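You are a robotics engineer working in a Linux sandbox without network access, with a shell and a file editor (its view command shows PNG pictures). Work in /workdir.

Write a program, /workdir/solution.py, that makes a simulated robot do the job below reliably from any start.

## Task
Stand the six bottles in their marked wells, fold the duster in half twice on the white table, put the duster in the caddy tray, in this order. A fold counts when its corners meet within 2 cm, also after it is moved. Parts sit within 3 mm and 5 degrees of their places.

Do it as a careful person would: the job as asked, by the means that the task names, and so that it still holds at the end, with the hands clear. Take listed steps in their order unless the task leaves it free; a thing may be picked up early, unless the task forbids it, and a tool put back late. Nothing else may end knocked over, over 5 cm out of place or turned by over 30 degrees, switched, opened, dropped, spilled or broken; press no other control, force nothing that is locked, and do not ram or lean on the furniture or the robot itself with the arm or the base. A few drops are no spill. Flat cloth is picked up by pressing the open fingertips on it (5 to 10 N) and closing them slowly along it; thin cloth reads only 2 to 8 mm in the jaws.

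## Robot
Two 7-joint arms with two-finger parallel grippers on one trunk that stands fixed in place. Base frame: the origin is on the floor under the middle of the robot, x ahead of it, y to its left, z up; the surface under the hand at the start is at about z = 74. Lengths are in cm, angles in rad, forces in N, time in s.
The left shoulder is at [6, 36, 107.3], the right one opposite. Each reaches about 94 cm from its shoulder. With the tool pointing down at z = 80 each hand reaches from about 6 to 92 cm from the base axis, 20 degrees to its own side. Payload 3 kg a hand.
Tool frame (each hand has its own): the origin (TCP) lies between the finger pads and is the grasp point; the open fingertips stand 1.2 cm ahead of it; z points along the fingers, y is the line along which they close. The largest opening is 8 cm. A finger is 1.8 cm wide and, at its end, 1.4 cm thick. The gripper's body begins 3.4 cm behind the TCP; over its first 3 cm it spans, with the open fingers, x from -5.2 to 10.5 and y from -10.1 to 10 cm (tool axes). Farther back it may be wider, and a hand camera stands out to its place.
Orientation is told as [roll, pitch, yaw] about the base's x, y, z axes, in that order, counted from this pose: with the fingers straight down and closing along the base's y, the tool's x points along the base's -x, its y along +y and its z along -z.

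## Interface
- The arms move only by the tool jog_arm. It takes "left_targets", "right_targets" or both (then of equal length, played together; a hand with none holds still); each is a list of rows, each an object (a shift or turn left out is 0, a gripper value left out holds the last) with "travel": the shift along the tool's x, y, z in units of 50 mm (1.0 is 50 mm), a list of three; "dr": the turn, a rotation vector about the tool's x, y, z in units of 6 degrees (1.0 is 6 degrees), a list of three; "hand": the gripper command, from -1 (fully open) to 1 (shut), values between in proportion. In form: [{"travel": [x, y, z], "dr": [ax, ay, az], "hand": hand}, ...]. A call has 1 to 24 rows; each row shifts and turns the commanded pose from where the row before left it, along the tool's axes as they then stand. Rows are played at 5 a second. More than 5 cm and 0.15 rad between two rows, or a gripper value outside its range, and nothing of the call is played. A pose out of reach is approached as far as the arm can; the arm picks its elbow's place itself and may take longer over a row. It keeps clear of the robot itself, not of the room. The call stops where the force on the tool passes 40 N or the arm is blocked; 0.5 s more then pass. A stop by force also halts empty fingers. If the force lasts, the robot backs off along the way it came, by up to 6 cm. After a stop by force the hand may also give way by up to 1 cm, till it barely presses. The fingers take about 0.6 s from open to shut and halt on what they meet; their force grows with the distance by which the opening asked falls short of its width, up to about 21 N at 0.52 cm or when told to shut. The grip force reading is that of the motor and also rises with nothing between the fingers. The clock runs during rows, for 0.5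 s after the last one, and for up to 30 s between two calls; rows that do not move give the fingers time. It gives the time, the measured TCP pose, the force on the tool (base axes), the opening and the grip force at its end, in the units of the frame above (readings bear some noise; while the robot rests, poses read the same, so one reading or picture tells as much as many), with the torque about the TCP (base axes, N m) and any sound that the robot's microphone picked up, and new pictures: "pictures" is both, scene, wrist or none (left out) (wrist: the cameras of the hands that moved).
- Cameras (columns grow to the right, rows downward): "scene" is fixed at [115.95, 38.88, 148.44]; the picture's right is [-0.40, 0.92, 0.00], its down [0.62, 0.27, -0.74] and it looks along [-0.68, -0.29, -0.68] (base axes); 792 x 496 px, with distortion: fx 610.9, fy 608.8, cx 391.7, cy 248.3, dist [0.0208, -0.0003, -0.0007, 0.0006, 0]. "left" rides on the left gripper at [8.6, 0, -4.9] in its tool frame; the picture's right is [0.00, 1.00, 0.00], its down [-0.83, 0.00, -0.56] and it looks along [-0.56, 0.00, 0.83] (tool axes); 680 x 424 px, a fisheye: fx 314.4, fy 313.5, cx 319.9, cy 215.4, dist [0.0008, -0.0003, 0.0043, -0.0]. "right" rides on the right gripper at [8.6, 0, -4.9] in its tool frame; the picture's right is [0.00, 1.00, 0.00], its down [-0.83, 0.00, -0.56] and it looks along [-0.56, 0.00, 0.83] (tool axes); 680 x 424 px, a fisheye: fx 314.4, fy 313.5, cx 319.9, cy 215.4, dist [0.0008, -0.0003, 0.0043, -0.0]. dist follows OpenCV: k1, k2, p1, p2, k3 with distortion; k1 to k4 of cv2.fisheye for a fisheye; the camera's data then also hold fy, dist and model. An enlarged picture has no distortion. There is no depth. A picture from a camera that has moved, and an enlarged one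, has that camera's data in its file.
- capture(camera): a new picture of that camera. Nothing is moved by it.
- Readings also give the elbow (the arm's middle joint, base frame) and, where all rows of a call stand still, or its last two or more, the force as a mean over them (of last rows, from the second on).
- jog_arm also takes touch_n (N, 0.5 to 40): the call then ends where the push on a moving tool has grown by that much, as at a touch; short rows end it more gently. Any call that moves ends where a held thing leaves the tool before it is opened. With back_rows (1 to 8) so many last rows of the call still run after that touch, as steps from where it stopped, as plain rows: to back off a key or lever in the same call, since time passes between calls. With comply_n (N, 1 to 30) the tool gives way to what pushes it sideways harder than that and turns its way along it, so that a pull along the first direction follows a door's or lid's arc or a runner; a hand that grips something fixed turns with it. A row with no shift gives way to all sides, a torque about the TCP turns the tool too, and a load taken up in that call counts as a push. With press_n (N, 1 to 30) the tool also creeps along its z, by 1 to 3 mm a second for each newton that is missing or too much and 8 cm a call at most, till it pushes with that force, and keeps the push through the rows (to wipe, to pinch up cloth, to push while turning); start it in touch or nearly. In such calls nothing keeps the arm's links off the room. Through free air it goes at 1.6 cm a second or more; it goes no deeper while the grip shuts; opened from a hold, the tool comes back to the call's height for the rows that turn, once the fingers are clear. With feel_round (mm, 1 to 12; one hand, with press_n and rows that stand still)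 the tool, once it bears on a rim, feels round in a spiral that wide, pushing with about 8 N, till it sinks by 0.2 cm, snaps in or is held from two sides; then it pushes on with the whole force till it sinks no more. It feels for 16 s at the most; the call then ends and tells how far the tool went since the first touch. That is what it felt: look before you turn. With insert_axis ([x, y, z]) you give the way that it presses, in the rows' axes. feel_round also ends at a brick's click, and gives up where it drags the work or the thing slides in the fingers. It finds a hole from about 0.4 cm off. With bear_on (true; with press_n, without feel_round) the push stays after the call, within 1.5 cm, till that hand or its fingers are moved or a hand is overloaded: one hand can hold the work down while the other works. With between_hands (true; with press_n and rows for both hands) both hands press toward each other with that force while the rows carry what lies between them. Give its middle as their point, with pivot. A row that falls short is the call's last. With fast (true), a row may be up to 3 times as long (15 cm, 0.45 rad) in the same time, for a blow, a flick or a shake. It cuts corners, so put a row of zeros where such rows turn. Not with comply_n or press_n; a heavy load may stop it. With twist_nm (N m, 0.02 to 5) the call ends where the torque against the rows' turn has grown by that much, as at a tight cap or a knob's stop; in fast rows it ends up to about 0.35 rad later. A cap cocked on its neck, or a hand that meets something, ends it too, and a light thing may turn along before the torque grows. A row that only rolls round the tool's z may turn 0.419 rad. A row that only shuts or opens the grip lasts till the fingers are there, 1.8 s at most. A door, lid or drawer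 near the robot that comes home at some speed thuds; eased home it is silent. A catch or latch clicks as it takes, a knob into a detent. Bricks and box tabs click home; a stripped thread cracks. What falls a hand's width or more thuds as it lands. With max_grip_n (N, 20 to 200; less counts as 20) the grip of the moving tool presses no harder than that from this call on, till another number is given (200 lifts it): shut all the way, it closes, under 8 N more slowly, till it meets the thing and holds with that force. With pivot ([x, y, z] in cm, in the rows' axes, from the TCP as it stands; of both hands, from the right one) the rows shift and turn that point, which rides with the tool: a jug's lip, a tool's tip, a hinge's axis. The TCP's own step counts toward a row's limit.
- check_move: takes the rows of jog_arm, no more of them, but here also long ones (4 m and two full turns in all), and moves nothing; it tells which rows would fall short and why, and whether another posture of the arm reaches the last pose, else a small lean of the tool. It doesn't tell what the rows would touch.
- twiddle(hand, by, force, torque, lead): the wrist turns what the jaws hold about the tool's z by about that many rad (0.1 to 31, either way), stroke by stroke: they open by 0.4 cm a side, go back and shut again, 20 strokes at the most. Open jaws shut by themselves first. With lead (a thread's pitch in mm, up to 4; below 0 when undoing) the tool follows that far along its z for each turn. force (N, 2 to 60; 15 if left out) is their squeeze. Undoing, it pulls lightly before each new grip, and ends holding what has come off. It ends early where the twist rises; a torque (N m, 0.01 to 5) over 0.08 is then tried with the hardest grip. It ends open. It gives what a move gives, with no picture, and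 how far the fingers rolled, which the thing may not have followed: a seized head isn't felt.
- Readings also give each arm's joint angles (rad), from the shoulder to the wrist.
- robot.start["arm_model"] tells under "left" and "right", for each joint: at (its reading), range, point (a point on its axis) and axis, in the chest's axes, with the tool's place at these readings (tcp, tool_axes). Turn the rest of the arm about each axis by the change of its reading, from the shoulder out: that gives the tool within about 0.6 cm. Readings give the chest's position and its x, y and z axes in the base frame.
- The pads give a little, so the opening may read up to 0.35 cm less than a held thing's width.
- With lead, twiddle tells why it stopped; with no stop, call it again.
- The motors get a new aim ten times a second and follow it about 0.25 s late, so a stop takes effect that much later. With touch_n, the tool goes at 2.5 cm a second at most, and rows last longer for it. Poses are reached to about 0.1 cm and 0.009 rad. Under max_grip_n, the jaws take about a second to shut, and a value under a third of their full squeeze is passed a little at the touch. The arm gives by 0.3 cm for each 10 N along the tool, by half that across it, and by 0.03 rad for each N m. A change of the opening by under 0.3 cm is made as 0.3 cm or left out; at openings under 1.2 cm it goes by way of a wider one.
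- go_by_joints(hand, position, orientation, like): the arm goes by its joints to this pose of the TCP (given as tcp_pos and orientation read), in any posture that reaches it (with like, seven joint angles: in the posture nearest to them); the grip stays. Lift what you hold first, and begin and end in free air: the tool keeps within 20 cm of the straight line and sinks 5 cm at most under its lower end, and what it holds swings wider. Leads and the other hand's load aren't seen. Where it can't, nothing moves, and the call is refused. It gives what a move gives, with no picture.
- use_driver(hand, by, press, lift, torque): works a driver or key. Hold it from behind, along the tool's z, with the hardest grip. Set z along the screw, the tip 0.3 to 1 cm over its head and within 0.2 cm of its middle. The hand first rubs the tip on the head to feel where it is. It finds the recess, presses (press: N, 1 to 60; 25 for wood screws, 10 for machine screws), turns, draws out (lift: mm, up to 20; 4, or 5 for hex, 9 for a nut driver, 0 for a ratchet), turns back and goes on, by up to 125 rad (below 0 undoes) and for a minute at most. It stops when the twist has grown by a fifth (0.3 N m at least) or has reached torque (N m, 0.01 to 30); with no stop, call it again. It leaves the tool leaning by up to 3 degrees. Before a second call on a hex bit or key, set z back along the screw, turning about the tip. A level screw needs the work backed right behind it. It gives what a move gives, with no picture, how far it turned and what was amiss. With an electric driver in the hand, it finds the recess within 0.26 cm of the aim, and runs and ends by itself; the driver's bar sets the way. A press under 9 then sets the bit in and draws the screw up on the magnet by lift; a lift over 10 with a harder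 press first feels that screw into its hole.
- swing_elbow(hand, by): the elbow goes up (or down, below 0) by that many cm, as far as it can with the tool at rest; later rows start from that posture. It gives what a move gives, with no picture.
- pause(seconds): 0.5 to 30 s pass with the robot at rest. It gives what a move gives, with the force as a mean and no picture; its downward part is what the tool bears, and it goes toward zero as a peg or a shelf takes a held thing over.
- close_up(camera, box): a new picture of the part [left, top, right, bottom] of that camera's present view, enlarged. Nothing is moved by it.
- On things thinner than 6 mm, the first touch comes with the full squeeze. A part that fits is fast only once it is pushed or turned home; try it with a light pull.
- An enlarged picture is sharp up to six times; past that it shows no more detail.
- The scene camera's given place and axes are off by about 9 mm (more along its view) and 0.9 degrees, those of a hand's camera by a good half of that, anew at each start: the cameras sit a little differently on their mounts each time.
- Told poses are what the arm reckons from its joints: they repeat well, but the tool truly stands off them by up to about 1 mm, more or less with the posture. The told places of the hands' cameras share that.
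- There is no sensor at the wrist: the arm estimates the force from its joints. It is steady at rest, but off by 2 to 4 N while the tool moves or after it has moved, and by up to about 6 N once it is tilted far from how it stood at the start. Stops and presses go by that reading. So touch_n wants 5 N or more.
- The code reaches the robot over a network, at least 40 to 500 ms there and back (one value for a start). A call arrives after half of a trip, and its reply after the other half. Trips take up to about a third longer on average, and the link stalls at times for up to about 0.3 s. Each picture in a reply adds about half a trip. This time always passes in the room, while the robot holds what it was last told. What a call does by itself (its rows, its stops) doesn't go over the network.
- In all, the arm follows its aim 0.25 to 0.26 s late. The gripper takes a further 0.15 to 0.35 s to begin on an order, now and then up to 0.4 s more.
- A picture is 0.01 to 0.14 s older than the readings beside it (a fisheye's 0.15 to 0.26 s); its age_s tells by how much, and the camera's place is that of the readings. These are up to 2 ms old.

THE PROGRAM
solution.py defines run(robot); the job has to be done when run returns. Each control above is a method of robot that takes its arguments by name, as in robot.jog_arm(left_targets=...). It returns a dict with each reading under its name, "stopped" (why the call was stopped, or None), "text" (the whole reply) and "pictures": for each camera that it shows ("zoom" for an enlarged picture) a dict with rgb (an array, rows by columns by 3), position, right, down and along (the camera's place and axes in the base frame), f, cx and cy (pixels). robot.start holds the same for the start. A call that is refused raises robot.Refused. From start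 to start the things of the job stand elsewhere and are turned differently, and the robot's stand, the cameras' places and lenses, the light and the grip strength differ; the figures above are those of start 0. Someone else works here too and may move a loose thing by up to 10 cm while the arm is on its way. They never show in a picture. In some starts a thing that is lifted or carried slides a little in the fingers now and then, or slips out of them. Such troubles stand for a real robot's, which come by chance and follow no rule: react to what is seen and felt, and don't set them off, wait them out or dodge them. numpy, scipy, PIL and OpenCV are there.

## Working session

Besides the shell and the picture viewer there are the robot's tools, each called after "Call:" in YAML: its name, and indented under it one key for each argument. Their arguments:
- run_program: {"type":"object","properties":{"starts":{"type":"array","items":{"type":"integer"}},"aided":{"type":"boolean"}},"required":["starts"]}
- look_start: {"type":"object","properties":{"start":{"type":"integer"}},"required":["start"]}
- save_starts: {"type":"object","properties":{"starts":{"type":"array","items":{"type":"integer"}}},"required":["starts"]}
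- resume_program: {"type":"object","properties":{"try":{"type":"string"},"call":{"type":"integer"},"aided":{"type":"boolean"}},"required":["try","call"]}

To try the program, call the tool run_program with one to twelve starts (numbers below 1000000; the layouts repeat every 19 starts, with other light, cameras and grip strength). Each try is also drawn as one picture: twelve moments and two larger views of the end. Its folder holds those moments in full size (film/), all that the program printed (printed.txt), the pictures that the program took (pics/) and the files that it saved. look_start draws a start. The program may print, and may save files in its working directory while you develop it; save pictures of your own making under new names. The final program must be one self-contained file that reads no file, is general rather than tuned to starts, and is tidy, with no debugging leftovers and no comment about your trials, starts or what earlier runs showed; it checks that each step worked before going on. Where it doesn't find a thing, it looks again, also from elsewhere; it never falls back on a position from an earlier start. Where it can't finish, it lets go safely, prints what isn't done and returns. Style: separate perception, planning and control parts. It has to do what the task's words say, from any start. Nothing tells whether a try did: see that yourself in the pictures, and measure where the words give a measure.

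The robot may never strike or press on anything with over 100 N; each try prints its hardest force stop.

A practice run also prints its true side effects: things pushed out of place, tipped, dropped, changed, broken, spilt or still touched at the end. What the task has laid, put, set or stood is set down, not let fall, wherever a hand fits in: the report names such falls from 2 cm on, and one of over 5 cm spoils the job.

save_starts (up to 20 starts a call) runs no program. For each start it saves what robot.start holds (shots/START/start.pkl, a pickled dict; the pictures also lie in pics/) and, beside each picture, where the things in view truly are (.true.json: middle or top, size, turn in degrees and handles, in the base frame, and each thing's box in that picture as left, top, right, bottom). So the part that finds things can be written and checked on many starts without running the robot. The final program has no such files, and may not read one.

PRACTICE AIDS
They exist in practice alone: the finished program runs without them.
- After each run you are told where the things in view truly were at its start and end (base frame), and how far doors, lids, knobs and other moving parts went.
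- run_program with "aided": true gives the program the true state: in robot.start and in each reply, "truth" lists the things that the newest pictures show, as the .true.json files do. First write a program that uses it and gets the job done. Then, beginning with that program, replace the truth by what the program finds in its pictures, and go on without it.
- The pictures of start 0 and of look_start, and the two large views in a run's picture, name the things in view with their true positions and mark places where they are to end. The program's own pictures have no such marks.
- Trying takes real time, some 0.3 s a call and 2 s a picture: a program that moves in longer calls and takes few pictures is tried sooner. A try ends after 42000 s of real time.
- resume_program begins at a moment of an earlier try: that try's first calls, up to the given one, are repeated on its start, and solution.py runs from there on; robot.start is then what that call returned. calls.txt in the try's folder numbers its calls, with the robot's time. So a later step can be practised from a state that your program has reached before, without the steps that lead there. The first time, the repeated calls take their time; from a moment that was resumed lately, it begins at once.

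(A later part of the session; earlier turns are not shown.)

```bash
cd /workdir; python3 -c "
import json,pickle,glob
for i in range(20):
    T={}
    for c in ('scene','left','right'):
        for t in json.load(open(f'shots/{i}/pics/000_{c}.true.json'))['things']: T[t['name']]=t
    s=pickle.load(open(f'shots/{i}/start.pkl','rb'))
    print(i,'cam',s['pictures']['scene']['position'],'L',s['left_tcp_pos'],'R',s['right_tcp_pos'], s['pictures']['left']['f'], s['pictures']['left']['cx'], s['pictures']['left']['cy'])
    print('   ',' '.join(f\"{n.split()[1][:4] if n.startswith(('wood','door')) else n.split()[0][:4]}({t['centre'][0]},{t['centre'][1]})\" for n,t in T.items() if 'bottle' in n))
    print('    caddy',T['care caddy']['centre'],T['care caddy']['yaw'],'tbl',T['white table']['top'],T['white table']['yaw'],'leaf',T['leaflet']['centre'],T['leaflet']['yaw'], [n for n in T if 'bottle' not in n and n not in('duster','white table','caddy tray','leaflet','care caddy')])
    print('    dust',[c[:2] for c in T['duster']['corners']])
"
```

```text
0 cam [115.95  38.88 148.44] L [52.93, 29.95, 104.92] R [65.98, -20.96, 108.51] 314.4 319.9 215.4
    oil(63.5,20.4) clea(69.1,19.8) navy(30.7,20.5) grey(79.6,19.3) cher(54.0,21.7) glue(48.1,24.3)
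    caddy [39.5, 3.3, 75.5] -180.0 tbl [84.0, -6.0, 74.0] -180.0 leaf [51.8, -27.9, 87.3] 176.0 []
    dust [[54.8, -13.7], [84.4, -16.8], [87.3, 12.7], [58.2, 15.8]]
1 cam [113.27  50.14 147.81] L [49.55, 28.77, 105.33] R [53.57, -9.5, 109.07] 314.4 319.9 215.4
    oil(57.6,19.0) clea(88.3,14.6) navy(33.4,19.9) grey(76.8,22.5) cher(63.7,23.2) glue(40.9,20.9)
    caddy [39.5, 3.3, 75.5] -180.0 tbl [84.0, -6.0, 74.0] -180.0 leaf [51.9, -27.7, 87.3] -177.0 []
    dust [[56.0, 12.5], [58.7, -17.1], [88.3, -14.1], [85.1, 15.4]]
2 cam [  3.91  55.22 139.34] L [59.12, 21.73, 104.81] R [48.2, -22.44, 107.19] 314.4 319.9 215.4
    oil(55.1,11.8) clea(71.2,9.2) navy(61.3,14.3) grey(68.6,15.0) cher(79.2,8.7) glue(40.9,11.7)
    caddy [39.5, -6.7, 75.5] -180.0 tbl [84.0, -16.0, 74.0] -180.0 leaf [61.0, -38.9, 87.3] 178.0 []
    dust [[56.6, -24.9], [86.4, -26.0], [87.3, 3.6], [58.0, 4.8]]
3 cam [129.49  27.29 138.52] L [42.09, 31.22, 103.3] R [40.58, -6.09, 105.65] 314.4 319.9 215.4
    oil(54.0,25.2) clea(70.3,25.5) navy(38.7,28.0) grey(88.1,19.4) cher(62.3,28.3) glue(45.5,25.8)
    caddy [39.5, 8.3, 75.5] -180.0 tbl [84.0, -1.0, 74.0] -180.0 leaf [61.6, -25.3, 87.3] -179.0 []
    dust [[55.6, 17.6], [58.4, -11.9], [88.0, -8.8], [84.8, 20.6]]
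4 cam [105.59  55.78 154.6 ] L [52.59, 42.43, 101.07] R [65.52, -11.33, 102.94] 314.4 319.9 215.4
    oil(55.6,29.2) clea(72.0,29.0) navy(44.2,25.7) grey(89.3,27.2) cher(56.8,23.4) glue(49.7,28.7)
    caddy [39.5, 8.3, 75.5] -180.0 tbl [84.0, -1.0, 74.0] -180.0 leaf [54.6, -23.9, 87.3] 179.0 ['paint sample block']
    dust [[54.1, 17.8], [56.1, -11.8], [85.7, -9.6], [83.3, 19.9]]
5 cam [119.55  54.67 144.96] L [44.16, 36.44, 102.35] R [66.33, 0.8, 98.0] 314.4 319.9 215.4
    oil(63.3,29.2) clea(70.6,32.9) navy(42.2,33.4) grey(88.7,34.3) cher(33.6,34.9) glue(48.9,30.4)
    caddy [39.5, 13.3, 75.5] -180.0 tbl [84.0, 4.0, 74.0] -180.0 leaf [51.2, -18.7, 87.3] 179.0 ['paint sample block', 'brown mailer right inner wall']
    dust [[59.8, 23.3], [59.6, -6.4], [89.4, -6.3], [89.1, 23.3]]
6 cam [112.15  24.63 157.41] L [45.93, 29.95, 97.98] R [50.34, -12.53, 103.41] 314.4 319.9 215.4
    oil(34.9,21.8) clea(84.0,22.0) navy(44.2,21.5) grey(68.6,20.3) cher(58.1,20.8) glue(53.4,22.5)
    caddy [39.5, 3.3, 75.5] -180.0 tbl [84.0, -6.0, 74.0] -180.0 leaf [52.3, -28.6, 87.3] 177.0 []
    dust [[57.1, 12.2], [60.9, -17.2], [90.4, -13.2], [86.1, 16.2]]
7 cam [153.09  46.24 156.06] L [50.16, 25.76, 106.0] R [59.48, -25.43, 110.46] 314.4 319.9 215.4
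    oil(57.2,13.3) clea(69.8,17.0) navy(42.8,16.6) grey(58.4,18.6) cher(63.4,16.7) glue(48.2,19.1)
    caddy [39.5, -1.7, 75.5] -180.0 tbl [84.0, -11.0, 74.0] -180.0 leaf [49.3, -31.9, 87.3] 172.0 []
    dust [[55.4, 5.4], [62.7, -23.3], [91.5, -15.8], [83.8, 12.8]]
8 cam [112.37  48.88 147.51] L [54.1, 30.96, 107.51] R [58.09, -15.93, 102.95] 314.4 319.9 215.4
    oil(65.9,21.0) clea(83.8,19.1) navy(35.7,20.9) grey(81.1,24.3) cher(44.6,20.6) glue(49.6,19.8)
    caddy [39.5, 3.3, 75.5] -180.0 tbl [84.0, -6.0, 74.0] -180.0 leaf [58.6, -28.0, 87.3] -176.0 []
    dust [[58.9, 15.4], [57.9, -14.3], [87.7, -15.0], [88.2, 14.7]]
9 cam [133.08  61.08 175.87] L [51.37, 32.78, 99.39] R [62.55, -15.7, 106.83] 314.4 319.9 215.4
    oil(68.9,19.7) clea(57.7,18.7) navy(34.9,24.3) grey(83.5,20.8) cher(75.0,22.4) glue(52.5,24.0)
    caddy [39.5, 3.3, 75.5] -180.0 tbl [84.0, -6.0, 74.0] -180.0 leaf [53.1, -27.9, 87.3] -176.0 []
    dust [[54.4, 12.1], [54.7, -17.7], [84.5, -17.0], [83.7, 12.6]]
10 cam [102.97  39.99 160.33] L [49.66, 31.4, 103.09] R [63.4, -20.77, 107.78] 314.4 319.9 215.4
    oil(54.4,22.4) clea(72.7,24.2) navy(42.8,24.2) grey(88.8,24.2) cher(63.9,19.5) glue(49.0,23.1)
    caddy [39.5, 3.3, 75.5] -180.0 tbl [84.0, -6.0, 74.0] -180.0 leaf [56.7, -26.2, 87.3] -176.0 []
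    dust [[56.7, 13.5], [59.3, -16.1], [88.9, -13.1], [85.9, 16.3]]
11 cam [150.54  44.51 160.32] L [54.0, 24.34, 104.95] R [62.32, -27.34, 107.38] 314.4 319.9 215.4
    oil(56.6,15.1) clea(75.6,9.4) navy(40.8,13.0) grey(88.4,8.9) cher(61.9,11.5) glue(49.0,10.0)
    caddy [39.5, -6.7, 75.5] -180.0 tbl [84.0, -16.0, 74.0] -180.0 leaf [55.9, -39.7, 87.3] -179.0 []
    dust [[56.6, -23.6], [86.2, -26.7], [89.1, 2.8], [60.0, 5.9]]
12 cam [119.49  33.44 149.07] L [50.57, 20.3, 100.6] R [52.13, -26.97, 107.8] 314.4 319.9 215.4
    oil(69.5,11.6) clea(40.8,10.9) navy(26.0,13.3) grey(78.2,13.1) cher(55.5,12.4) glue(50.5,14.0)
    caddy [39.5, -6.7, 75.5] -180.0 tbl [84.0, -16.0, 74.0] -180.0 leaf [46.5, -38.5, 87.3] -177.0 []
    dust [[59.4, 5.3], [60.3, -24.4], [90.0, -23.3], [88.7, 6.3]]
13 cam [110.77  37.73 160.  ] L [48.43, 33.9, 101.41] R [57.98, -10.93, 103.84] 314.4 319.9 215.4
    oil(58.7,18.7) clea(92.1,19.4) navy(33.7,21.6) grey(68.8,22.1) cher(75.9,22.3) glue(40.8,22.3)
    caddy [39.5, 3.3, 75.5] -180.0 tbl [84.0, -6.0, 74.0] -180.0 leaf [50.7, -27.3, 87.3] -177.0 []
    dust [[55.3, -14.4], [84.9, -17.9], [88.2, 11.6], [59.1, 15.0]]
14 cam [137.53  38.17 180.44] L [44.54, 28.72, 98.45] R [67.04, -12.45, 103.23] 314.4 319.9 215.4
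    oil(63.6,22.1) clea(73.8,19.8) navy(36.5,23.2) grey(88.9,16.2) cher(42.4,19.6) glue(56.0,19.0)
    caddy [39.5, 3.3, 75.5] -180.0 tbl [84.0, -6.0, 74.0] -180.0 leaf [56.1, -26.9, 87.3] 174.0 ['paint sample block']
    dust [[54.6, -12.7], [84.0, -17.4], [88.5, 11.8], [59.6, 16.6]]
15 cam [129.36  31.19 134.21] L [58.43, 18.99, 105.27] R [56.86, -25.87, 108.36] 314.4 319.9 215.4
    oil(55.5,15.2) clea(69.9,11.8) navy(44.4,13.8) grey(81.7,12.7) cher(57.4,9.0) glue(48.9,14.4)
    caddy [39.5, -6.7, 75.5] -180.0 tbl [84.0, -16.0, 74.0] -180.0 leaf [53.7, -37.7, 87.3] -176.0 []
    dust [[56.6, 2.6], [59.0, -27.0], [88.7, -24.2], [85.7, 5.3]]
16 cam [113.15  28.85 158.71] L [55.14, 35.96, 105.0] R [55.29, -19.3, 107.94] 314.4 319.9 215.4
    oil(71.4,15.7) clea(88.6,4.6) navy(29.8,15.8) grey(83.3,19.5) cher(65.8,19.7) glue(43.6,15.7)
    caddy [39.5, -1.7, 75.5] -180.0 tbl [84.0, -11.0, 74.0] -180.0 leaf [47.9, -31.9, 87.3] -178.0 []
    dust [[55.8, -19.1], [85.4, -21.8], [87.6, 7.7], [58.8, 10.4]]
17 cam [111.63  32.5  152.96] L [45.26, 25.44, 108.38] R [64.38, -27.08, 102.19] 314.4 319.9 215.4
    oil(57.8,17.4) clea(65.8,17.5) navy(41.2,16.2) grey(76.6,19.5) cher(77.3,14.8) glue(49.1,18.0)
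    caddy [39.5, -1.7, 75.5] -180.0 tbl [84.0, -11.0, 74.0] -180.0 leaf [49.2, -32.7, 87.3] -177.0 []
    dust [[60.5, 7.3], [61.2, -22.3], [91.0, -21.4], [89.8, 8.2]]
18 cam [170.28  50.39 201.49] L [57.16, 38.0, 104.6] R [64.14, -20.13, 107.17] 314.4 319.9 215.4
    oil(35.3,22.8) clea(89.7,25.4) navy(66.8,18.6) grey(76.2,19.0) cher(60.0,20.1) glue(47.2,23.8)Traceback (most recent call last):
  File "<string>", line 10, in <module>
    print('    caddy',T['care caddy']['centre'],T['care caddy']['yaw'],'tbl',T['white table']['top'],T['white table']['yaw'],'leaf',T['leaflet']['centre'],T['leaflet']['yaw'], [n for n in T if 'bottle' not in n and n not in('duster','white table','caddy tray','leaflet','care caddy')])
                      ~^^^^^^^^^^^^^^
KeyError: 'care caddy'
```

View /workdir/shots/18/pics/000_scene.png

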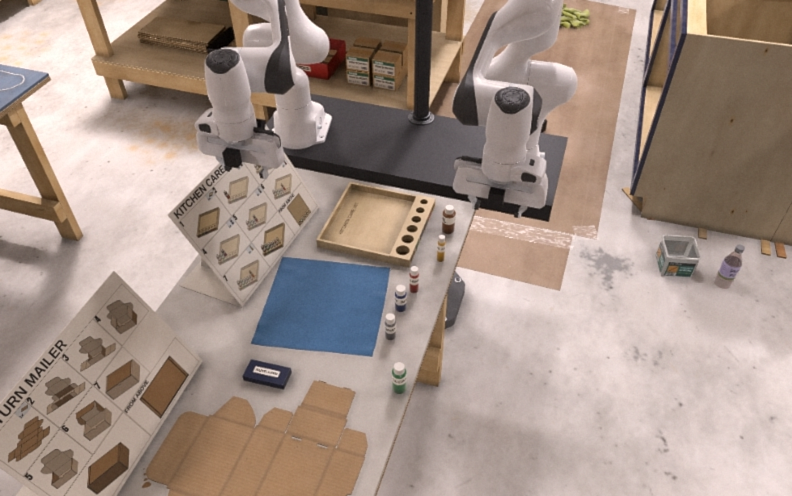

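```bash
cd /workdir; cat shots/18/pics/000_*.true.json; echo; cat shots/19/pics/000_scene.true.json; echo; cat shots/19/pics/000_*[a-z].json | grep -o '{"position[^}]*}' ; cat shots/5/pics/000_scene.true.json
```

```text
{"time_s": 0.0, "things": [{"name": "wood oil bottle", "centre": [35.3, 22.8, 78.3], "size": [3.6, 3.6, 8.6], "yaw": -145.0, "tilt": 0, "foot_top_z": [74.0, 82.6], "box": [110, -107, 210, -27]}, {"name": "door cleaner bottle", "centre": [89.7, 25.4, 78.3], "size": [3.2, 3.2, 8.6], "yaw": -65.0, "tilt": 0, "foot_top_z": [74.0, 82.6], "box": [230, 289, 258, 339]}, {"name": "navy paint bottle", "centre": [66.8, 18.6, 77.8], "size": [2.9, 2.9, 7.6], "yaw": 5.0, "tilt": 0, "foot_top_z": [74.0, 81.6], "box": [149, 172, 189, 219]}, {"name": "grey paint bottle", "centre": [76.2, 19.0, 77.8], "size": [2.6, 2.6, 7.6], "yaw": 108.0, "tilt": 0, "foot_top_z": [74.0, 81.6], "box": [171, 228, 203, 275]}, {"name": "cherry stain bottle", "centre": [60.0, 20.1, 78.0], "size": [2.4, 2.4, 8.1], "yaw": -67.0, "tilt": 0, "foot_top_z": [74.0, 82.1], "box": [143, 126, 187, 170]}, {"name": "wood glue bottle", "centre": [47.2, 23.8, 78.3], "size": [2.1, 2.1, 8.6], "yaw": -175.0, "tilt": 0, "foot_top_z": [74.0, 82.6], "box": [149, 19, 203, 49]}, {"name": "duster", "centre": [71.3, -0.2, 74.1], "corners": [[54.4, 11.8, 74.2], [59.2, -17.5, 74.1], [88.5, -12.4, 74.2], [83.2, 16.8, 74.1]], "top_z": 74.4, "own_corners": [[83.2, 16.8, 74.1], [54.4, 11.8, 74.2], [59.2, -17.5, 74.1], [88.5, -12.4, 74.2]], "lies_open": 1.0, "box": [8, 91, 199, 289]}, {"name": "white table", "top": [84.0, -6.0, 74.0], "size": [123.0, 66.0], "yaw": -180.0}, {"name": "caddy tray", "top": [39.5, 0.9, 74.6], "size": [24.8, 20.0], "yaw": -180.0}, {"name": "leaflet", "centre": [57.0, -27.1, 87.3], "size": [42.0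, 19.3, 26.5], "yaw": 175.0, "tilt": 0, "foot_top_z": [74.0, 100.5], "box": [-35, 4, 77, 319]}]}{"time_s": 0.0, "things": [{"name": "wood oil bottle", "centre": [35.3, 22.8, 78.3], "size": [3.6, 3.6, 8.6], "yaw": -145.0, "tilt": 0, "foot_top_z": [74.0, 82.6], "box": [597, -60, 626, -23]}, {"name": "door cleaner bottle", "centre": [89.7, 25.4, 78.3], "size": [3.2, 3.2, 8.6], "yaw": -65.0, "tilt": 0, "foot_top_z": [74.0, 82.6], "box": [540, 244, 577, 289]}, {"name": "navy paint bottle", "centre": [66.8, 18.6, 77.8], "size": [2.9, 2.9, 7.6], "yaw": 5.0, "tilt": 0, "foot_top_z": [74.0, 81.6], "box": [559, 133, 602, 171]}, {"name": "grey paint bottle", "centre": [76.2, 19.0, 77.8], "size": [2.6, 2.6, 7.6], "yaw": 108.0, "tilt": 0, "foot_top_z": [74.0, 81.6], "box": [546, 186, 580, 223]}, {"name": "cherry stain bottle", "centre": [60.0, 20.1, 78.0], "size": [2.4, 2.4, 8.1], "yaw": -67.0, "tilt": 0, "foot_top_z": [74.0, 82.1], "box": [577, 95, 624, 130]}, {"name": "wood glue bottle", "centre": [47.2, 23.8, 78.3], "size": [2.1, 2.1, 8.6], "yaw": -175.0, "tilt": 0, "foot_top_z": [74.0, 82.6], "box": [600, 8, 659, 63]}, {"name": "duster", "centre": [71.3, -0.2, 74.1], "corners": [[54.4, 11.8, 74.2], [59.2, -17.5, 74.1], [88.5, -12.4, 74.2], [83.2, 16.8, 74.1]], "top_z": 74.4, "own_corners": [[83.2, 16.8, 74.1], [54.4, 11.8, 74.2], [59.2, -17.5, 74.1], [88.5, -12.4, 74.2]], "lies_open": 1.0, "box": [346, 24, 572, 253]}, {"name": "white table", "top": [84.0, -6.0, 74.0], "size": [123.0, 66.0], "yaw": -180.0}, {"name": "caddy tray", "top": [39.5, 0.9, 74.6], "size": [24.8, 20.0], "yaw": -180.0}, {"name": "leaflet", "centre": [57.0, -27.1, 87.3], "size": [42.0, 19.3, 26.5], "yaw": 175.0, "tilt": 0, "foot_top_z": [74.0, 100.5], "box": [-15, -142, 390, 346]}]}{"time_s": 0.0, "things": [{"name":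 "wood oil bottle", "centre": [35.3, 22.8, 78.3], "size": [3.6, 3.6, 8.6], "yaw": -145.0, "tilt": 0, "foot_top_z": [74.0, 82.6], "box": [442, 205, 456, 234]}, {"name": "door cleaner bottle", "centre": [89.7, 25.4, 78.3], "size": [3.2, 3.2, 8.6], "yaw": -65.0, "tilt": 0, "foot_top_z": [74.0, 82.6], "box": [392, 362, 406, 394]}, {"name": "navy paint bottle", "centre": [66.8, 18.6, 77.8], "size": [2.9, 2.9, 7.6], "yaw": 5.0, "tilt": 0, "foot_top_z": [74.0, 81.6], "box": [395, 285, 406, 312]}, {"name": "grey paint bottle", "centre": [76.2, 19.0, 77.8], "size": [2.6, 2.6, 7.6], "yaw": 108.0, "tilt": 0, "foot_top_z": [74.0, 81.6], "box": [384, 313, 396, 340]}, {"name": "cherry stain bottle", "centre": [60.0, 20.1, 78.0], "size": [2.4, 2.4, 8.1], "yaw": -67.0, "tilt": 0, "foot_top_z": [74.0, 82.1], "box": [409, 266, 419, 293]}, {"name": "wood glue bottle", "centre": [47.2, 23.8, 78.3], "size": [2.1, 2.1, 8.6], "yaw": -175.0, "tilt": 0, "foot_top_z": [74.0, 82.6], "box": [437, 235, 446, 262]}, {"name": "duster", "centre": [71.3, -0.2, 74.1], "corners": [[54.4, 11.8, 74.2], [59.2, -17.5, 74.1], [88.5, -12.4, 74.2], [83.2, 16.8, 74.1]], "top_z": 74.4, "own_corners": [[83.2, 16.8, 74.1], [54.4, 11.8, 74.2], [59.2, -17.5, 74.1], [88.5, -12.4, 74.2]], "lies_open": 1.0, "box": [250, 257, 390, 357]}, {"name": "white table", "top": [84.0, -6.0, 74.0], "size": [123.0, 66.0], "yaw": -180.0}, {"name": "caddy tray", "top": [39.5, 0.9, 74.6], "size": [24.8, 20.0], "yaw": -180.0}, {"name": "leaflet", "centre": [57.0, -27.1, 87.3], "size": [42.0, 19.3, 26.5], "yaw": 175.0, "tilt": 0, "foot_top_z": [74.0, 100.5], "box": [167, 125, 320, 308]}]}
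{"time_s": 0.0, "things": [{"name": "wood oil bottle", "centre": [63.5, 20.3, 78.3], "size": [3.6, 3.6, 8.6], "yaw": 177.0, "tilt": 0, "foot_top_z": [74.0, 82.6], "box": [405, 315, 432, 375]}, {"name": "door cleaner bottle", "centre": [69.1, 19.8, 78.3], "size": [3.2, 3.2, 8.6], "yaw": -100.0, "tilt": 0, "foot_top_z": [74.0, 82.6], "box": [384, 340, 410, 401]}, {"name": "navy paint bottle", "centre": [30.7, 20.5, 77.8], "size": [2.9, 2.9, 7.6], "yaw": 26.0, "tilt": 0, "foot_top_z": [74.0, 81.6], "box": [484, 206, 504, 249]}, {"name": "grey paint bottle", "centre": [79.6, 19.3, 77.8], "size": [2.6, 2.6, 7.6], "yaw": -15.0, "tilt": 0, "foot_top_z": [74.0, 81.6], "box": [344, 402, 367, 458]}, {"name": "cherry stain bottle", "centre": [54.0, 21.7, 78.0], "size": [2.4, 2.4, 8.1], "yaw": 157.0, "tilt": 0, "foot_top_z": [74.0, 82.1], "box": [443, 282, 461, 332]}, {"name": "wood glue bottle", "centre": [48.1, 24.3, 78.3], "size": [2.1, 2.1, 8.6], "yaw": 165.0, "tilt": 0, "foot_top_z": [74.0, 82.6], "box": [473, 263, 491, 313]}, {"name": "duster", "centre": [71.2, -0.4, 74.1], "corners": [[54.8, -13.7, 74.1], [84.4, -16.8, 74.2], [87.3, 12.7, 74.1], [58.2, 15.8, 74.2]], "top_z": 74.4, "own_corners": [[87.3, 12.7, 74.1], [58.2, 15.8, 74.2], [54.8, -13.7, 74.1], [84.4, -16.8, 74.2]], "lies_open": 1.0, "box": [104, 264, 403, 479]}, {"name": "white table", "top": [84.0, -6.0, 74.0], "size": [123.0, 66.0], "yaw": -180.0}, {"name": "caddy tray", "top": [39.5, 0.8, 74.6], "size": [24.8, 20.0], "yaw": -180.0}, {"name": "leaflet", "centre": [51.8, -27.9, 87.3], "size": [42.0, 19.3, 26.5], "yaw": 176.0, "tilt": 0, "foot_top_z": [74.0, 100.5], "box": [23, 49, 311, 321]}, {"name": "care caddy", "centre": [39.5, 3.3, 75.5], "size": [26.4, 26.6, 3.0], "yaw": -180.0, "tilt": 0, "foot_top_z": [74.0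, 77.0], "box": [278, 181, 481, 312]}, {"name": "paint sample block", "centre": [95.7, -4.5, 74.9], "size": [10.0, 5.0, 1.9], "yaw": -87.0, "tilt": 0, "foot_top_z": [74.0, 75.9], "box": [57, 438, 158, 501]}]}
{"position": [42.5, 31.88, 103.94], "right": [-0.0001, 1.0, 0.0002], "down": [0.8275, -0.0, 0.5615], "along": [0.5615, 0.0001, -0.8275], "f": 314.4, "cx": 319.9, "cy": 215.4, "fy": 313.5, "dist": [0.0008, -0.0003, 0.0043, -0.0], "model": "fisheye", "age_s": 0.156}
{"position": [58.68, -13.11, 111.16], "right": [-0.0005, 1.0, 0.0008], "down": [0.8259, 0.0, 0.5638], "along": [0.5638, 0.001, -0.8259], "f": 314.4, "cx": 319.9, "cy": 215.4, "fy": 313.5, "dist": [0.0008, -0.0003, 0.0043, -0.0], "model": "fisheye", "age_s": 0.229}
{"position": [121.39, 43.55, 140.15], "right": [-0.4329, 0.9014, 0.0], "down": [0.5258, 0.2525, -0.8123], "along": [-0.7322, -0.3516, -0.5833], "f": 633.7, "cx": 391.7, "cy": 248.3, "fy": 631.4, "dist": [0.0208, -0.0003, -0.0007, 0.0006, 0], "model": "radial", "age_s": 0.14}
{"time_s": 0.0, "things": [{"name": "wood oil bottle", "centre": [63.3, 29.2, 78.3], "size": [3.6, 3.6, 8.6], "yaw": 92.0, "tilt": 0, "foot_top_z": [74.0, 82.6], "box": [393, 280, 414, 325]}, {"name": "door cleaner bottle", "centre": [70.6, 32.9, 78.3], "size": [3.2, 3.2, 8.6], "yaw": 158.0, "tilt": 0, "foot_top_z": [74.0, 82.6], "box": [396, 318, 416, 364]}, {"name": "navy paint bottle", "centre": [42.2, 33.4, 77.8], "size": [2.9, 2.9, 7.6], "yaw": 171.0, "tilt": 0, "foot_top_z": [74.0, 81.6], "box": [459, 221, 476, 258]}, {"name": "grey paint bottle", "centre": [88.7, 34.3, 77.8], "size": [2.6, 2.6, 7.6], "yaw": -22.0, "tilt": 0, "foot_top_z": [74.0, 81.6], "box": [349, 419, 371, 463]}, {"name": "cherry stain bottle", "centre": [33.6, 34.9, 78.0], "size": [2.4, 2.4, 8.1], "yaw":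 -100.0, "tilt": 0, "foot_top_z": [74.0, 82.1], "box": [481, 198, 496, 235]}, {"name": "wood glue bottle", "centre": [48.9, 30.4, 78.3], "size": [2.1, 2.1, 8.6], "yaw": 173.0, "tilt": 0, "foot_top_z": [74.0, 82.6], "box": [435, 234, 448, 274]}, {"name": "duster", "centre": [74.5, 8.6, 74.1], "corners": [[59.8, 23.3, 74.2], [59.6, -6.4, 74.1], [89.4, -6.3, 74.2], [89.1, 23.3, 74.1]], "top_z": 74.4, "own_corners": [[89.1, 23.3, 74.1], [59.8, 23.3, 74.2], [59.6, -6.4, 74.1], [89.4, -6.3, 74.2]], "lies_open": 1.0, "box": [142, 251, 382, 428]}, {"name": "white table", "top": [84.0, 4.0, 74.0], "size": [123.0, 66.0], "yaw": -180.0}, {"name": "caddy tray", "top": [39.5, 10.8, 74.6], "size": [24.8, 20.0], "yaw": -180.0}, {"name": "leaflet", "centre": [51.2, -18.7, 87.3], "size": [42.0, 19.3, 26.5], "yaw": 179.0, "tilt": 0, "foot_top_z": [74.0, 100.5], "box": [85, 58, 317, 287]}, {"name": "care caddy", "centre": [39.5, 13.3, 75.5], "size": [26.4, 26.6, 3.0], "yaw": -180.0, "tilt": 0, "foot_top_z": [74.0, 77.0], "box": [296, 166, 462, 277]}, {"name": "paint sample block", "centre": [95.7, 5.5, 74.9], "size": [10.0, 5.0, 1.9], "yaw": -87.0, "tilt": 0, "foot_top_z": [74.0, 75.9], "box": [128, 387, 206, 443]}, {"name": "brown mailer right inner wall", "centre": [96.8, 21.2, 74.1], "handles": [[94.3, 21.2, 74.1]], "moves": "turns", "axis": [0.0, 1.0, 0.0], "pivot": [100.2, 21.2, 74.1], "now": 0.0, "shut_open": [90.0, 0.0], "box": [203, 432, 294, 498]}]}
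```

```bash
mkdir -p /workdir/dev && cd /workdir/dev && cat > lib0.py <<'EOF'
import math, time, pickle
import numpy as np, cv2
from scipy.spatial.transform import Rotation as Rot, Slerp
DOWN = np.diag([-1.0, 1.0, -1.0])
def rpy2R(rpy): return Rot.from_euler('xyz', rpy).as_matrix() @ DOWN
def R2rpy(R): return Rot.from_matrix(R @ DOWN).as_euler('xyz')
def tool(yaw=0.0, tilt=0.0, toward=0.0):
    ax = np.array([math.sin(toward), -math.cos(toward), 0.0])
    return Rot.from_rotvec(ax*tilt).as_matrix() @ Rot.from_euler('z', yaw).as_matrix() @ DOWN
class Bot:
    def __init__(s, robot):
        s.r = robot; s.last = robot.start; s.n = 0
    def pose(s, h): return np.array(s.last[h+'_tcp_pos'], float), rpy2R(s.last[h+'_orientation'])
    def rows(s, h, way, counts, hand=None):
        p, R = s.pose(h); out = []
        for (q, Q), n in zip(way, counts):
            q = np.array(q, float); Q = R if Q is None else Q
            w = Rot.from_matrix(R.T @ Q).as_rotvec() / n; d = (q - p) / n
            for i in range(n):
                row = {'travel': (R.T @ d / 5).tolist(), 'dr': (w / math.radians(6)).tolist()}
                if hand is not None: row['hand'] = hand
                out.append(row); R = R @ Rot.from_rotvec(w).as_matrix()
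            p = q
        return out
    def path(s, ways, step=4.5, hand=None, **kw):
        L = len(next(iter(ways.values()))); counts = [1]*L
        for h, way in ways.items():
            p, R = s.pose(h)
            for i, (q, Q) in enumerate(way):
                Q = R if Q is None else Q
                counts[i] = max(counts[i], math.ceil(np.linalg.norm(np.array(q)-p)/step), math.ceil(Rot.from_matrix(R.T@Q).magnitude()/0.14))
                p, R = np.array(q, float), Q
        rows = {h: s.rows(h, w, counts, hand) for h, w in ways.items()}
        N = sum(counts); pics = kw.pop('pictures', None)
        for a in range(0, N, 24):
            k = dict(kw)
            if pics and a+24 >= N: k['pictures'] = pics
            s.last = s.r.jog_arm(**{h+'_targets': r[a:a+24] for h, r in rows.items()}, **k)
            if s.last['stopped']: print('STOP', s.last['stopped']); break
        return s.last
    def move(s, h, p, R=None, **kw): return s.path({h: [(p, R)]}, **kw)
    def jog(s, **kw):
        s.last = s.r.jog_arm(**kw)
        if s.last['stopped']: print('STOP', s.last['stopped'])
        return s.last
    def say(s, tag, hs=('left','right')):
        for h in hs: print(tag, h, s.last['time_s'], s.last[h+'_tcp_pos'], s.last[h+'_orientation'], 'F', s.last[h+'_force'], 'gap', s.last[h+'_finger_gap'], s.last[h+'_grip_force'])
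def truth(reply):
    t = reply.get('truth') or []
    if isinstance(t, dict): t = t['things']
    return {x['name']: x for x in t}
EOF
cat > e1.py <<'EOF'
def run(robot):
    b = Bot(robot); T = truth(robot.start); print(list(T))
    t0=time.time()
    b.move('left', [38, 14, 95], tool(), pictures='wrist'); b.say('a',['left']); print(b.last['text']); print(b.last.keys())
    print(time.time()-t0)
    z = robot.close_up(camera='left', box=[220, 60, 420, 300]); print(z['text']); print({k:v for k,v in z['pictures']['zoom'].items() if k!='rgb'}, z['pictures']['zoom']['rgb'].shape)
    b.move('left', [46, 18, 92], tool(-math.pi/2), pictures='wrist'); b.say('b',['left'])
    b.move('left', [66, 18, 92], tool(-math.pi/2), pictures='wrist'); b.say('c',['left'])
    z = robot.close_up(camera='left', box=[200, 60, 480, 300])
    b.move('left', [60, 15, 100], tool(), pictures='wrist'); b.say('d',['left'])
    for p,t in (([80,19,81],0),([84,19,81],0),([88,19,81],0),([88,19,81],.3),([92,19,81],.3),([92,19,81],.5),([87,4,75],.3),([87,4,75],.5),([87,4,75],.7)):
        P,R=b.pose('left'); Q=tool(0,t,math.atan2(p[1]-36,p[0]-6))
        r=robot.check_move(left_targets=[{'travel':(R.T@(np.array(p)-P)/5).tolist(),'dr':(Rot.from_matrix(R.T@Q).as_rotvec()/math.radians(6)).tolist()}])
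        print(p,t,r['text'],[k for k in r if k not in('text',)])
    z=robot.capture(camera='scene'); print(z['text'], z.keys())
    print(time.time()-t0)
EOF
cat lib0.py e1.py > ../solution.py
```

```text
(no output)
```

Call:
run_program:
  starts: [0]
  aided: true

```text
start 0: the program ran to its end; ended at 14 s after 16 calls; force stops 0; side effects: none; picture: runs/003_start0/film.png
truly, at the start (base frame, cm): wood oil bottle middle [63.5, 20.4, 78.3], turned 177.0 degrees; door cleaner bottle middle [69.1, 19.8, 78.3], turned -100.0 degrees; navy paint bottle middle [30.7, 20.5, 77.8], turned 26.0 degrees; grey paint bottle middle [79.6, 19.3, 77.8], turned -15.0 degrees; cherry stain bottle middle [54.0, 21.7, 78.0], turned 157.0 degrees; wood glue bottle middle [48.1, 24.3, 78.3], turned 165.0 degrees; duster middle [71.2, -0.4, 74.1], its own corners [[87.3, 12.7, 74.1], [58.2, 15.8, 74.2], [54.8, -13.7, 74.1], [84.4, -16.8, 74.2]], 100% lying open; white table top [84.0, -6.0, 74.0], turned -180.0 degrees; caddy tray top [39.5, 0.9, 74.6], turned -180.0 degrees; leaflet middle [51.8, -27.9, 87.3], turned 176.0 degrees; care caddy middle [39.5, 3.3, 75.5], turned -180.0 degrees
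truly, at the end (base frame, cm): wood oil bottle middle [63.5, 20.4, 78.3], turned 177.0 degrees; door cleaner bottle middle [69.1, 19.8, 78.3], turned -100.0 degrees; navy paint bottle middle [30.7, 20.5, 77.8], turned 26.0 degrees; grey paint bottle middle [79.6, 19.3, 77.8], turned -15.0 degrees; cherry stain bottle middle [54.0, 21.7, 78.0], turned 157.0 degrees; wood glue bottle middle [48.1, 24.3, 78.3], turned 165.0 degrees; duster middle [71.2, -0.4, 74.1], its own corners [[87.3, 12.7, 74.1], [58.2, 15.8, 74.2], [54.8, -13.7, 74.1], [84.4, -16.8, 74.2]], 100% lying open; white table top [84.0, -6.0, 74.0], turned -180.0 degrees; caddy tray top [39.5, 0.9, 74.6], turned -180.0 degrees; leaflet middle [51.8, -27.9, 87.3], turned 176.0 degrees; care caddy middle [39.5, 3.3, 75.5], turned -180.0 degrees
truly, parts that move: brown mailer right inner wall turns from 90 (shut) to 0 (open) degrees: 0 at the start, 0 to 0 on the way, 0 at the end; brown mailer right wall top turns from 90 (shut) to 0 (open) degrees: 0 at the start, 0 to 0 on the way, 0 at the end; brown mailer right outer wall turns from 90 (shut) to 0 (open) degrees: -0 at the start, -0 to -0 on the way, -0 at the end; brown mailer right front ear turns from 90 (shut) to 0 (open) degrees: -0 at the start, -0 to -0 on the way, -0 at the end
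a turn about the tool's z of: [4.363, -2.269]
chest position: [0.02, -0.0, 107.29]
chest axes: [[1.0, 0.0, -0.0001], [0.0, 1.0, 0.0], [0.0001, 0.0, 1.0]]
dict_keys(['stopped', 'text', 'time_s', 'left_tcp_pos', 'left_orientation', 'left_force', 'left_wrist_torque', 'left_finger_gap', 'left_grip_force', 'left_joint angles', 'left_elbow', 'right_tcp_pos', 'right_orientation', 'right_force', 'right_wrist_torque', 'right_finger_gap', 'right_grip_force', 'right_joint angles', 'right_elbow', "left joints allow a turn about the tool's z of", 'chest position', 'chest axes', 'truth', 'pictures'])
5.613882780075073
2.55 times; it has an f, cx and cy of its own
{'position': array([29.31, 13.93, 99.96]), 'right': array([-0.0015,  1.    ,  0.0011]), 'down': array([8.274e-01, 6.000e-04, 5.616e-01]), 'along': array([ 0.5616,  0.0018, -0.8274]), 'f': 801.1, 'cx': 339.5, 'cy': 450.1, 'age_s': 0.203} (680, 680, 3)
b left 5.4 [46.09, 17.99, 91.98] [-0.004, -0.002, -1.578] F [-0.7, -1.8, 1.1] gap 8.0 0.0
c left 7.9 [65.96, 18.12, 92.07] [0.004, 0.0, -1.567] F [-0.3, -0.6, 0.4] gap 8.0 0.1
d left 12.0 [59.99, 15.0, 99.95] [-0.003, 0.0, 0.0] F [0.6, -0.4, -0.3] gap 8.0 0.2
[80, 19, 81] 0 every row is in reach ['stopped', 'every row is in reach', 'truth', 'pictures']
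[84, 19, 81] 0 every row is in reach ['stopped', 'every row is in reach', 'truth', 'pictures']
[88, 19, 81] 0 left hand would fall short: row 1 (row 1: the arm is stretched; short by 4.0 cm and 0.0 rad; no clear posture reaches the last pose from here) ['stopped', 'left hand would fall short', 'truth', 'pictures']
[88, 19, 81] 0.3 every row is in reach ['stopped', 'every row is in reach', 'truth', 'pictures']
[92, 19, 81] 0.3 left hand would fall short: row 1 (row 1: the arm is stretched; short by 2.4 cm and 0.017 rad; no clear posture reaches the last pose from here) ['stopped', 'left hand would fall short', 'truth', 'pictures']
[92, 19, 81] 0.5 every row is in reach ['stopped', 'every row is in reach', 'truth', 'pictures']
[87, 4, 75] 0.3 left hand would fall short: row 1 (row 1: the arm is stretched; short by 2.8 cm and 0.017 rad; no clear posture reaches the last pose from here) ['stopped', 'left hand would fall short', 'truth', 'pictures']
[87, 4, 75] 0.5 every row is in reach ['stopped', 'every row is in reach', 'truth', 'pictures']
[87, 4, 75] 0.7 every row is in reach ['stopped', 'every row is in reach', 'truth', 'pictures']
taken dict_keys(['stopped', 'text', 'taken', 'truth', 'pictures'])
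41.16723012924194
```

```bash
cd /workdir/runs/003_start0; ls . pics film; cat calls.txt | cut -c1-200; head -20 printed.txt; python3 -c "
import cv2,numpy as np,glob
f=sorted(glob.glob('pics/*left.png'));print(f)
ims=[cv2.imread(x) for x in f[-4:]]
cv2.imwrite('/workdir/tmp/a.png',np.vstack([np.hstack(ims[:2]),np.hstack(ims[2:])]))
f=sorted(glob.glob('pics/*zoom*.png'));print(f)
cv2.imwrite('/workdir/tmp/b.png',np.hstack([cv2.imread(x) for x in f]))
"
```

```text
.:
calls.txt
film
film.png
pics
printed.txt
solution.py

film:
00_0s.png
01_0s.png
02_5s.png
03_5s.png
04_5s.png
05_12s.png
06_12s.png
07_14s.png
08_14s.png
09_14s.png
10_14s.png
11_14s.png

pics:
000_left.json
000_left.png
000_right.json
000_right.png
000_scene.json
000_scene.png
001_left.json
001_left.png
002_zoom.json
002_zoom.png
003_left.json
003_left.png
005_left.json
005_left.png
006_zoom.json
006_zoom.png
007_left.json
007_left.png
018_scene.json
018_scene.png
1 2.0 s jog_arm
2 2.2 s close_up
3 5.4 s jog_arm
4 7.9 s jog_arm
5 8.1 s close_up
6 12.0 s jog_arm
7 12.3 s check_move
8 12.6 s check_move
9 12.7 s check_move
10 12.9 s check_move
11 13.0 s check_move
12 13.2 s check_move
13 13.3 s check_move
14 13.5 s check_move
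15 13.8 s check_move
16 14.0 s capture
['wood oil bottle', 'door cleaner bottle', 'navy paint bottle', 'grey paint bottle', 'cherry stain bottle', 'wood glue bottle', 'duster', 'white table', 'caddy tray', 'leaflet', 'care caddy']
a left 2.0 [37.97, 13.96, 95.04] [0.0, -0.002, 0.002] F [0.7, -0.2, 0.0] gap 8.0 0.1
time_s: 2.0
left_tcp_pos: [37.97, 13.96, 95.04]
left_orientation: [0.0, -0.002, 0.002]
left_force: [0.7, -0.2, 0.0]
left_wrist_torque: [0.08, 0.12, 0.0]
left_finger_gap: 8.0
left_grip_force: 0.1
left_joint angles: [0.258, -0.302, 0.367, 2.728, 0.164, 0.702, 0.485]
left_elbow: [3.3, 33.71, 139.8]
right_tcp_pos: [65.99, -20.97, 108.51]
right_orientation: [0.0, 0.0, 0.0]
right_force: [0.6, -0.2, -0.3]
right_wrist_torque: [-0.01, 0.09, -0.02]
right_finger_gap: 8.0
right_grip_force: 0.0
right_joint angles: [0.171, 0.204, 0.08, 1.766, -0.017, 1.171, 0.257]
right_elbow: [20.1, -32.89, 136.59]
left joints allow a turn about the tool's z of: [4.363, -2.269]
['pics/000_left.png', 'pics/001_left.png', 'pics/003_left.png', 'pics/005_left.png', 'pics/007_left.png']
['pics/002_zoom.png', 'pics/006_zoom.png']
```

View /workdir/tmp/a.png

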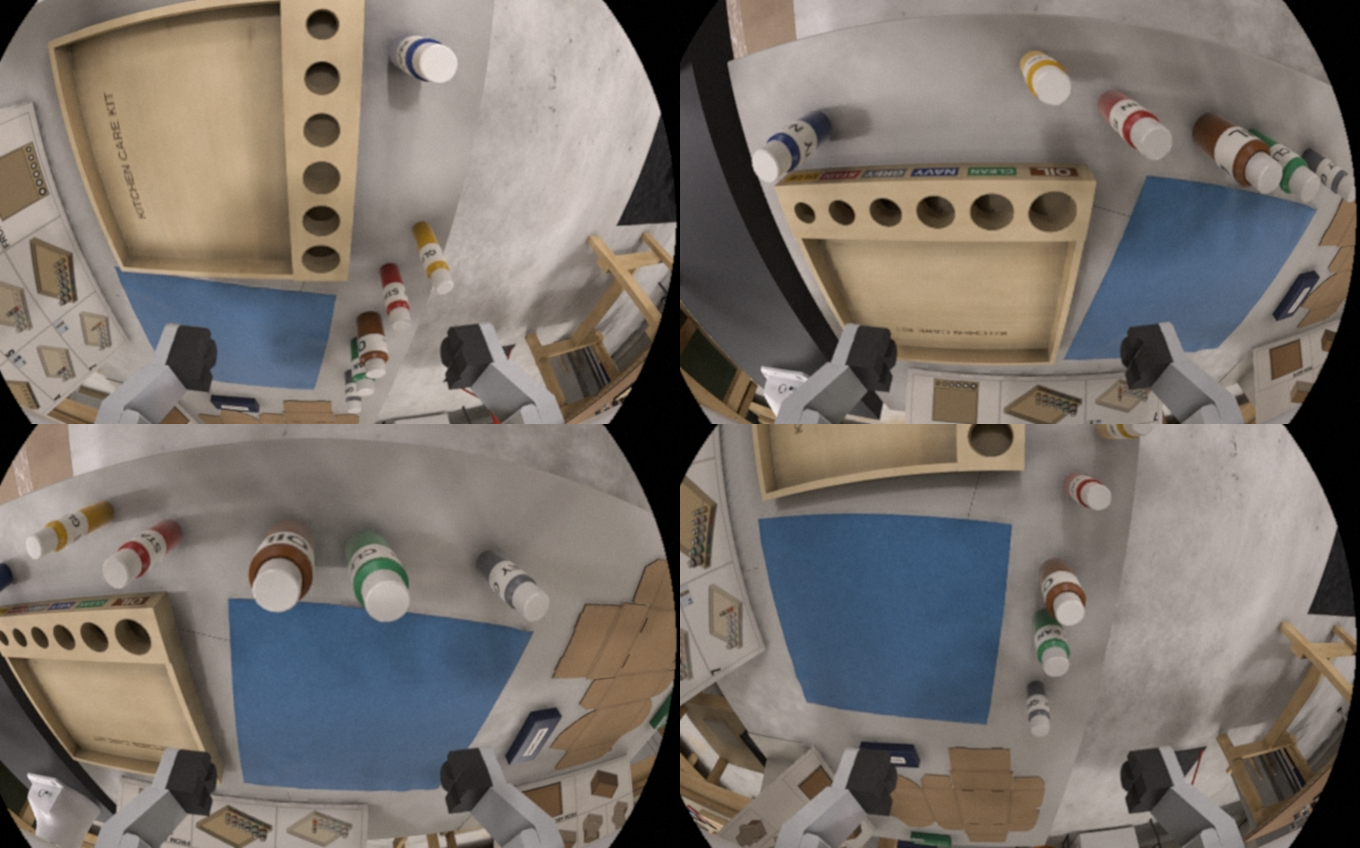

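View /workdir/tmp/b.png

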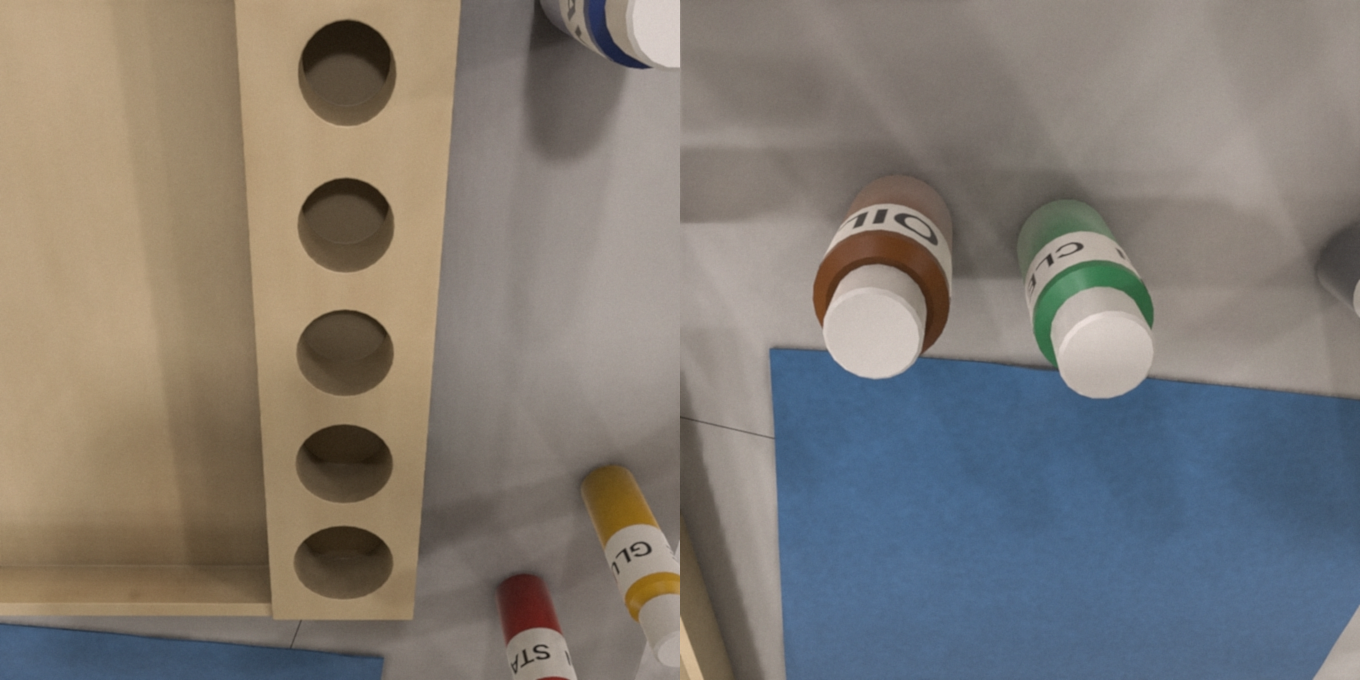

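```bash
cd /workdir/dev && cat > cam0.py <<'EOF'
import json, numpy as np, cv2
class View:
    def __init__(s, d):
        s.d = d; s.rgb = d['rgb']; s.p = np.array(d['position'], float)
        R = np.array([d['right'], d['down'], d['along']], float).T
        U,_,V = np.linalg.svd(R); s.R = U@V
        s.f = np.array([d['f'], d.get('fy', d['f'])]); s.c = np.array([d['cx'], d['cy']])
        s.model = d.get('model'); s.k = np.array(d.get('dist', np.zeros(5)), float)
    def project(s, P):
        q = (np.asarray(P, float) - s.p) @ s.R
        if s.model == 'fisheye':
            r = np.hypot(q[...,0], q[...,1]); t = np.arctan2(r, q[...,2]); t2=t*t; k=s.k
            td = t*(1+t2*(k[0]+t2*(k[1]+t2*(k[2]+t2*k[3]))))
            u = q[...,:2]*(td/np.maximum(r,1e-9))[...,None]
        else:
            u = q[...,:2]/np.maximum(q[...,2:],1e-6); k=s.k
            r2=(u*u).sum(-1); g=1+r2*(k[0]+r2*(k[1]+r2*k[4])); x,y=u[...,0],u[...,1]
            u=np.stack([x*g+2*k[2]*x*y+k[3]*(r2+2*x*x), y*g+k[2]*(r2+2*y*y)+2*k[3]*x*y],-1)
        return u*s.f+s.c
    def ray(s, uv):
        u=(np.asarray(uv,float)-s.c)/s.f; k=s.k
        if s.model=='fisheye':
            td=np.linalg.norm(u,axis=-1); t=td.copy()
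            for _ in range(8):
                t2=t*t; t=td/(1+t2*(k[0]+t2*(k[1]+t2*(k[2]+t2*k[3]))))
            q=np.concatenate([u*(np.sin(t)/np.maximum(td,1e-9))[...,None],np.cos(t)[...,None]],-1)
        else:
            v=u.copy()
            for _ in range(6):
                r2=(v*v).sum(-1); g=1+r2*(k[0]+r2*(k[1]+r2*k[4])); x,y=v[...,0],v[...,1]
                v=(u-np.stack([2*k[2]*x*y+k[3]*(r2+2*x*x), k[2]*(r2+2*y*y)+2*k[3]*x*y],-1))/g[...,None]
            q=np.concatenate([v,np.ones_like(v[...,:1])],-1); q/=np.linalg.norm(q,axis=-1,keepdims=True)
        return q@s.R.T
    def onplane(s, uv, z):
        d=s.ray(uv); return s.p+d*((z-s.p[2])/d[...,2])[...,None]
    def top(s, x0,x1,y0,y1,z,res):
        X,Y=np.meshgrid(np.arange(x0,x1,res),np.arange(y0,y1,res),indexing='ij')
        uv=s.project(np.stack([X,Y,np.full_like(X,z)],-1)).astype(np.float32)
        return cv2.remap(s.rgb,uv[...,0],uv[...,1],cv2.INTER_LINEAR)
def load(path):
    d=json.load(open(path[:-4]+'.json')); d['rgb']=cv2.imread(path)[...,::-1].copy(); return View(d)
EOF
python3 -c "
from cam0 import *
for n in ('001_left','002_zoom','003_left'):
    v=load(f'../runs/003_start0/pics/{n}.png'); im=v.top(24,55,9,19,77,0.02)
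    g=cv2.GaussianBlur(im[...,0],(0,0),2)
    m=((g<145)&(g>5)).astype(np.uint8)
    cs,_=cv2.findContours(m,cv2.RETR_LIST,cv2.CHAIN_APPROX_NONE)
    for c in cs:
        a=cv2.contourArea(c)*4e-4
        if 2<a<16:
            (u,w),(d1,d2),_=cv2.fitEllipse(c); print(n,round(24+w*.02,2),round(9+u*.02,2),round(d1*.02,2),round(d2*.02,2))
"

```

```text
001_left 50.1 14.08 3.93 3.99
001_left 45.49 14.07 3.52 3.56
001_left 41.19 14.07 3.11 3.15
001_left 36.99 14.09 2.77 2.79
001_left 32.93 14.09 2.54 2.58
001_left 28.97 14.1 2.25 2.29
002_zoom 45.5 14.14 3.46 3.56
002_zoom 41.18 14.14 3.12 3.15
002_zoom 37.0 14.15 2.79 2.81
002_zoom 32.94 14.15 2.56 2.59
003_left 50.75 9.71 1.57 3.58
003_left 49.96 13.31 3.85 3.89
003_left 45.27 13.3 3.39 3.44
003_left 40.91 13.32 3.1 3.15
003_left 36.75 13.33 2.82 2.86
003_left 32.67 13.33 2.61 2.65
003_left 28.72 13.35 2.3 2.34
003_left 29.07 9.76 1.65 5.28
003_left 24.34 13.34 0.76 13.51
```

```bash
cd /workdir/dev && cat > e2.py <<'EOF'
WELL={'wood oil bottle':10.25,'door cleaner bottle':5.65,'navy paint bottle':1.35,'grey paint bottle':-2.85,'cherry stain bottle':-6.9,'wood glue bottle':-10.85}
def run(robot):
    b = Bot(robot); T = truth(robot.start)
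    cx,cy,_=T['care caddy']['centre']; wy=cy+10.4
    def look(eye, yaw, tilt=0, toward=0):
        R=tool(yaw,tilt,toward); p=np.array(eye)-R@np.array([8.6,0,-4.9])
        b.move('left',p,R,pictures='wrist'); b.say('look',['left'])
    look([cx-4,wy,100],0)
    look([cx,wy+8,97],-math.pi/2)
    look([cx,wy+2,100],-math.pi/2,-0.35,-math.pi/2)
    look([cx-8,wy,104],0)
    look([cx,wy-8,97],math.pi/2)
    look([cx+6,wy,100],math.pi)
    b.path({'left':[([cx+5,wy,98],tool(math.pi/2)),([cx+5,wy,98],tool(0))]})
    b.move('right',[50,-5,105],tool(-math.pi/2,0.7,-math.pi/2),pictures='wrist')
    robot.close_up(camera='right',box=[180,0,500,300])
    b.move('right',[50,-22,112],tool(0))
EOF
cat lib0.py e2.py > ../solution.py
```

```text
(no output)
```

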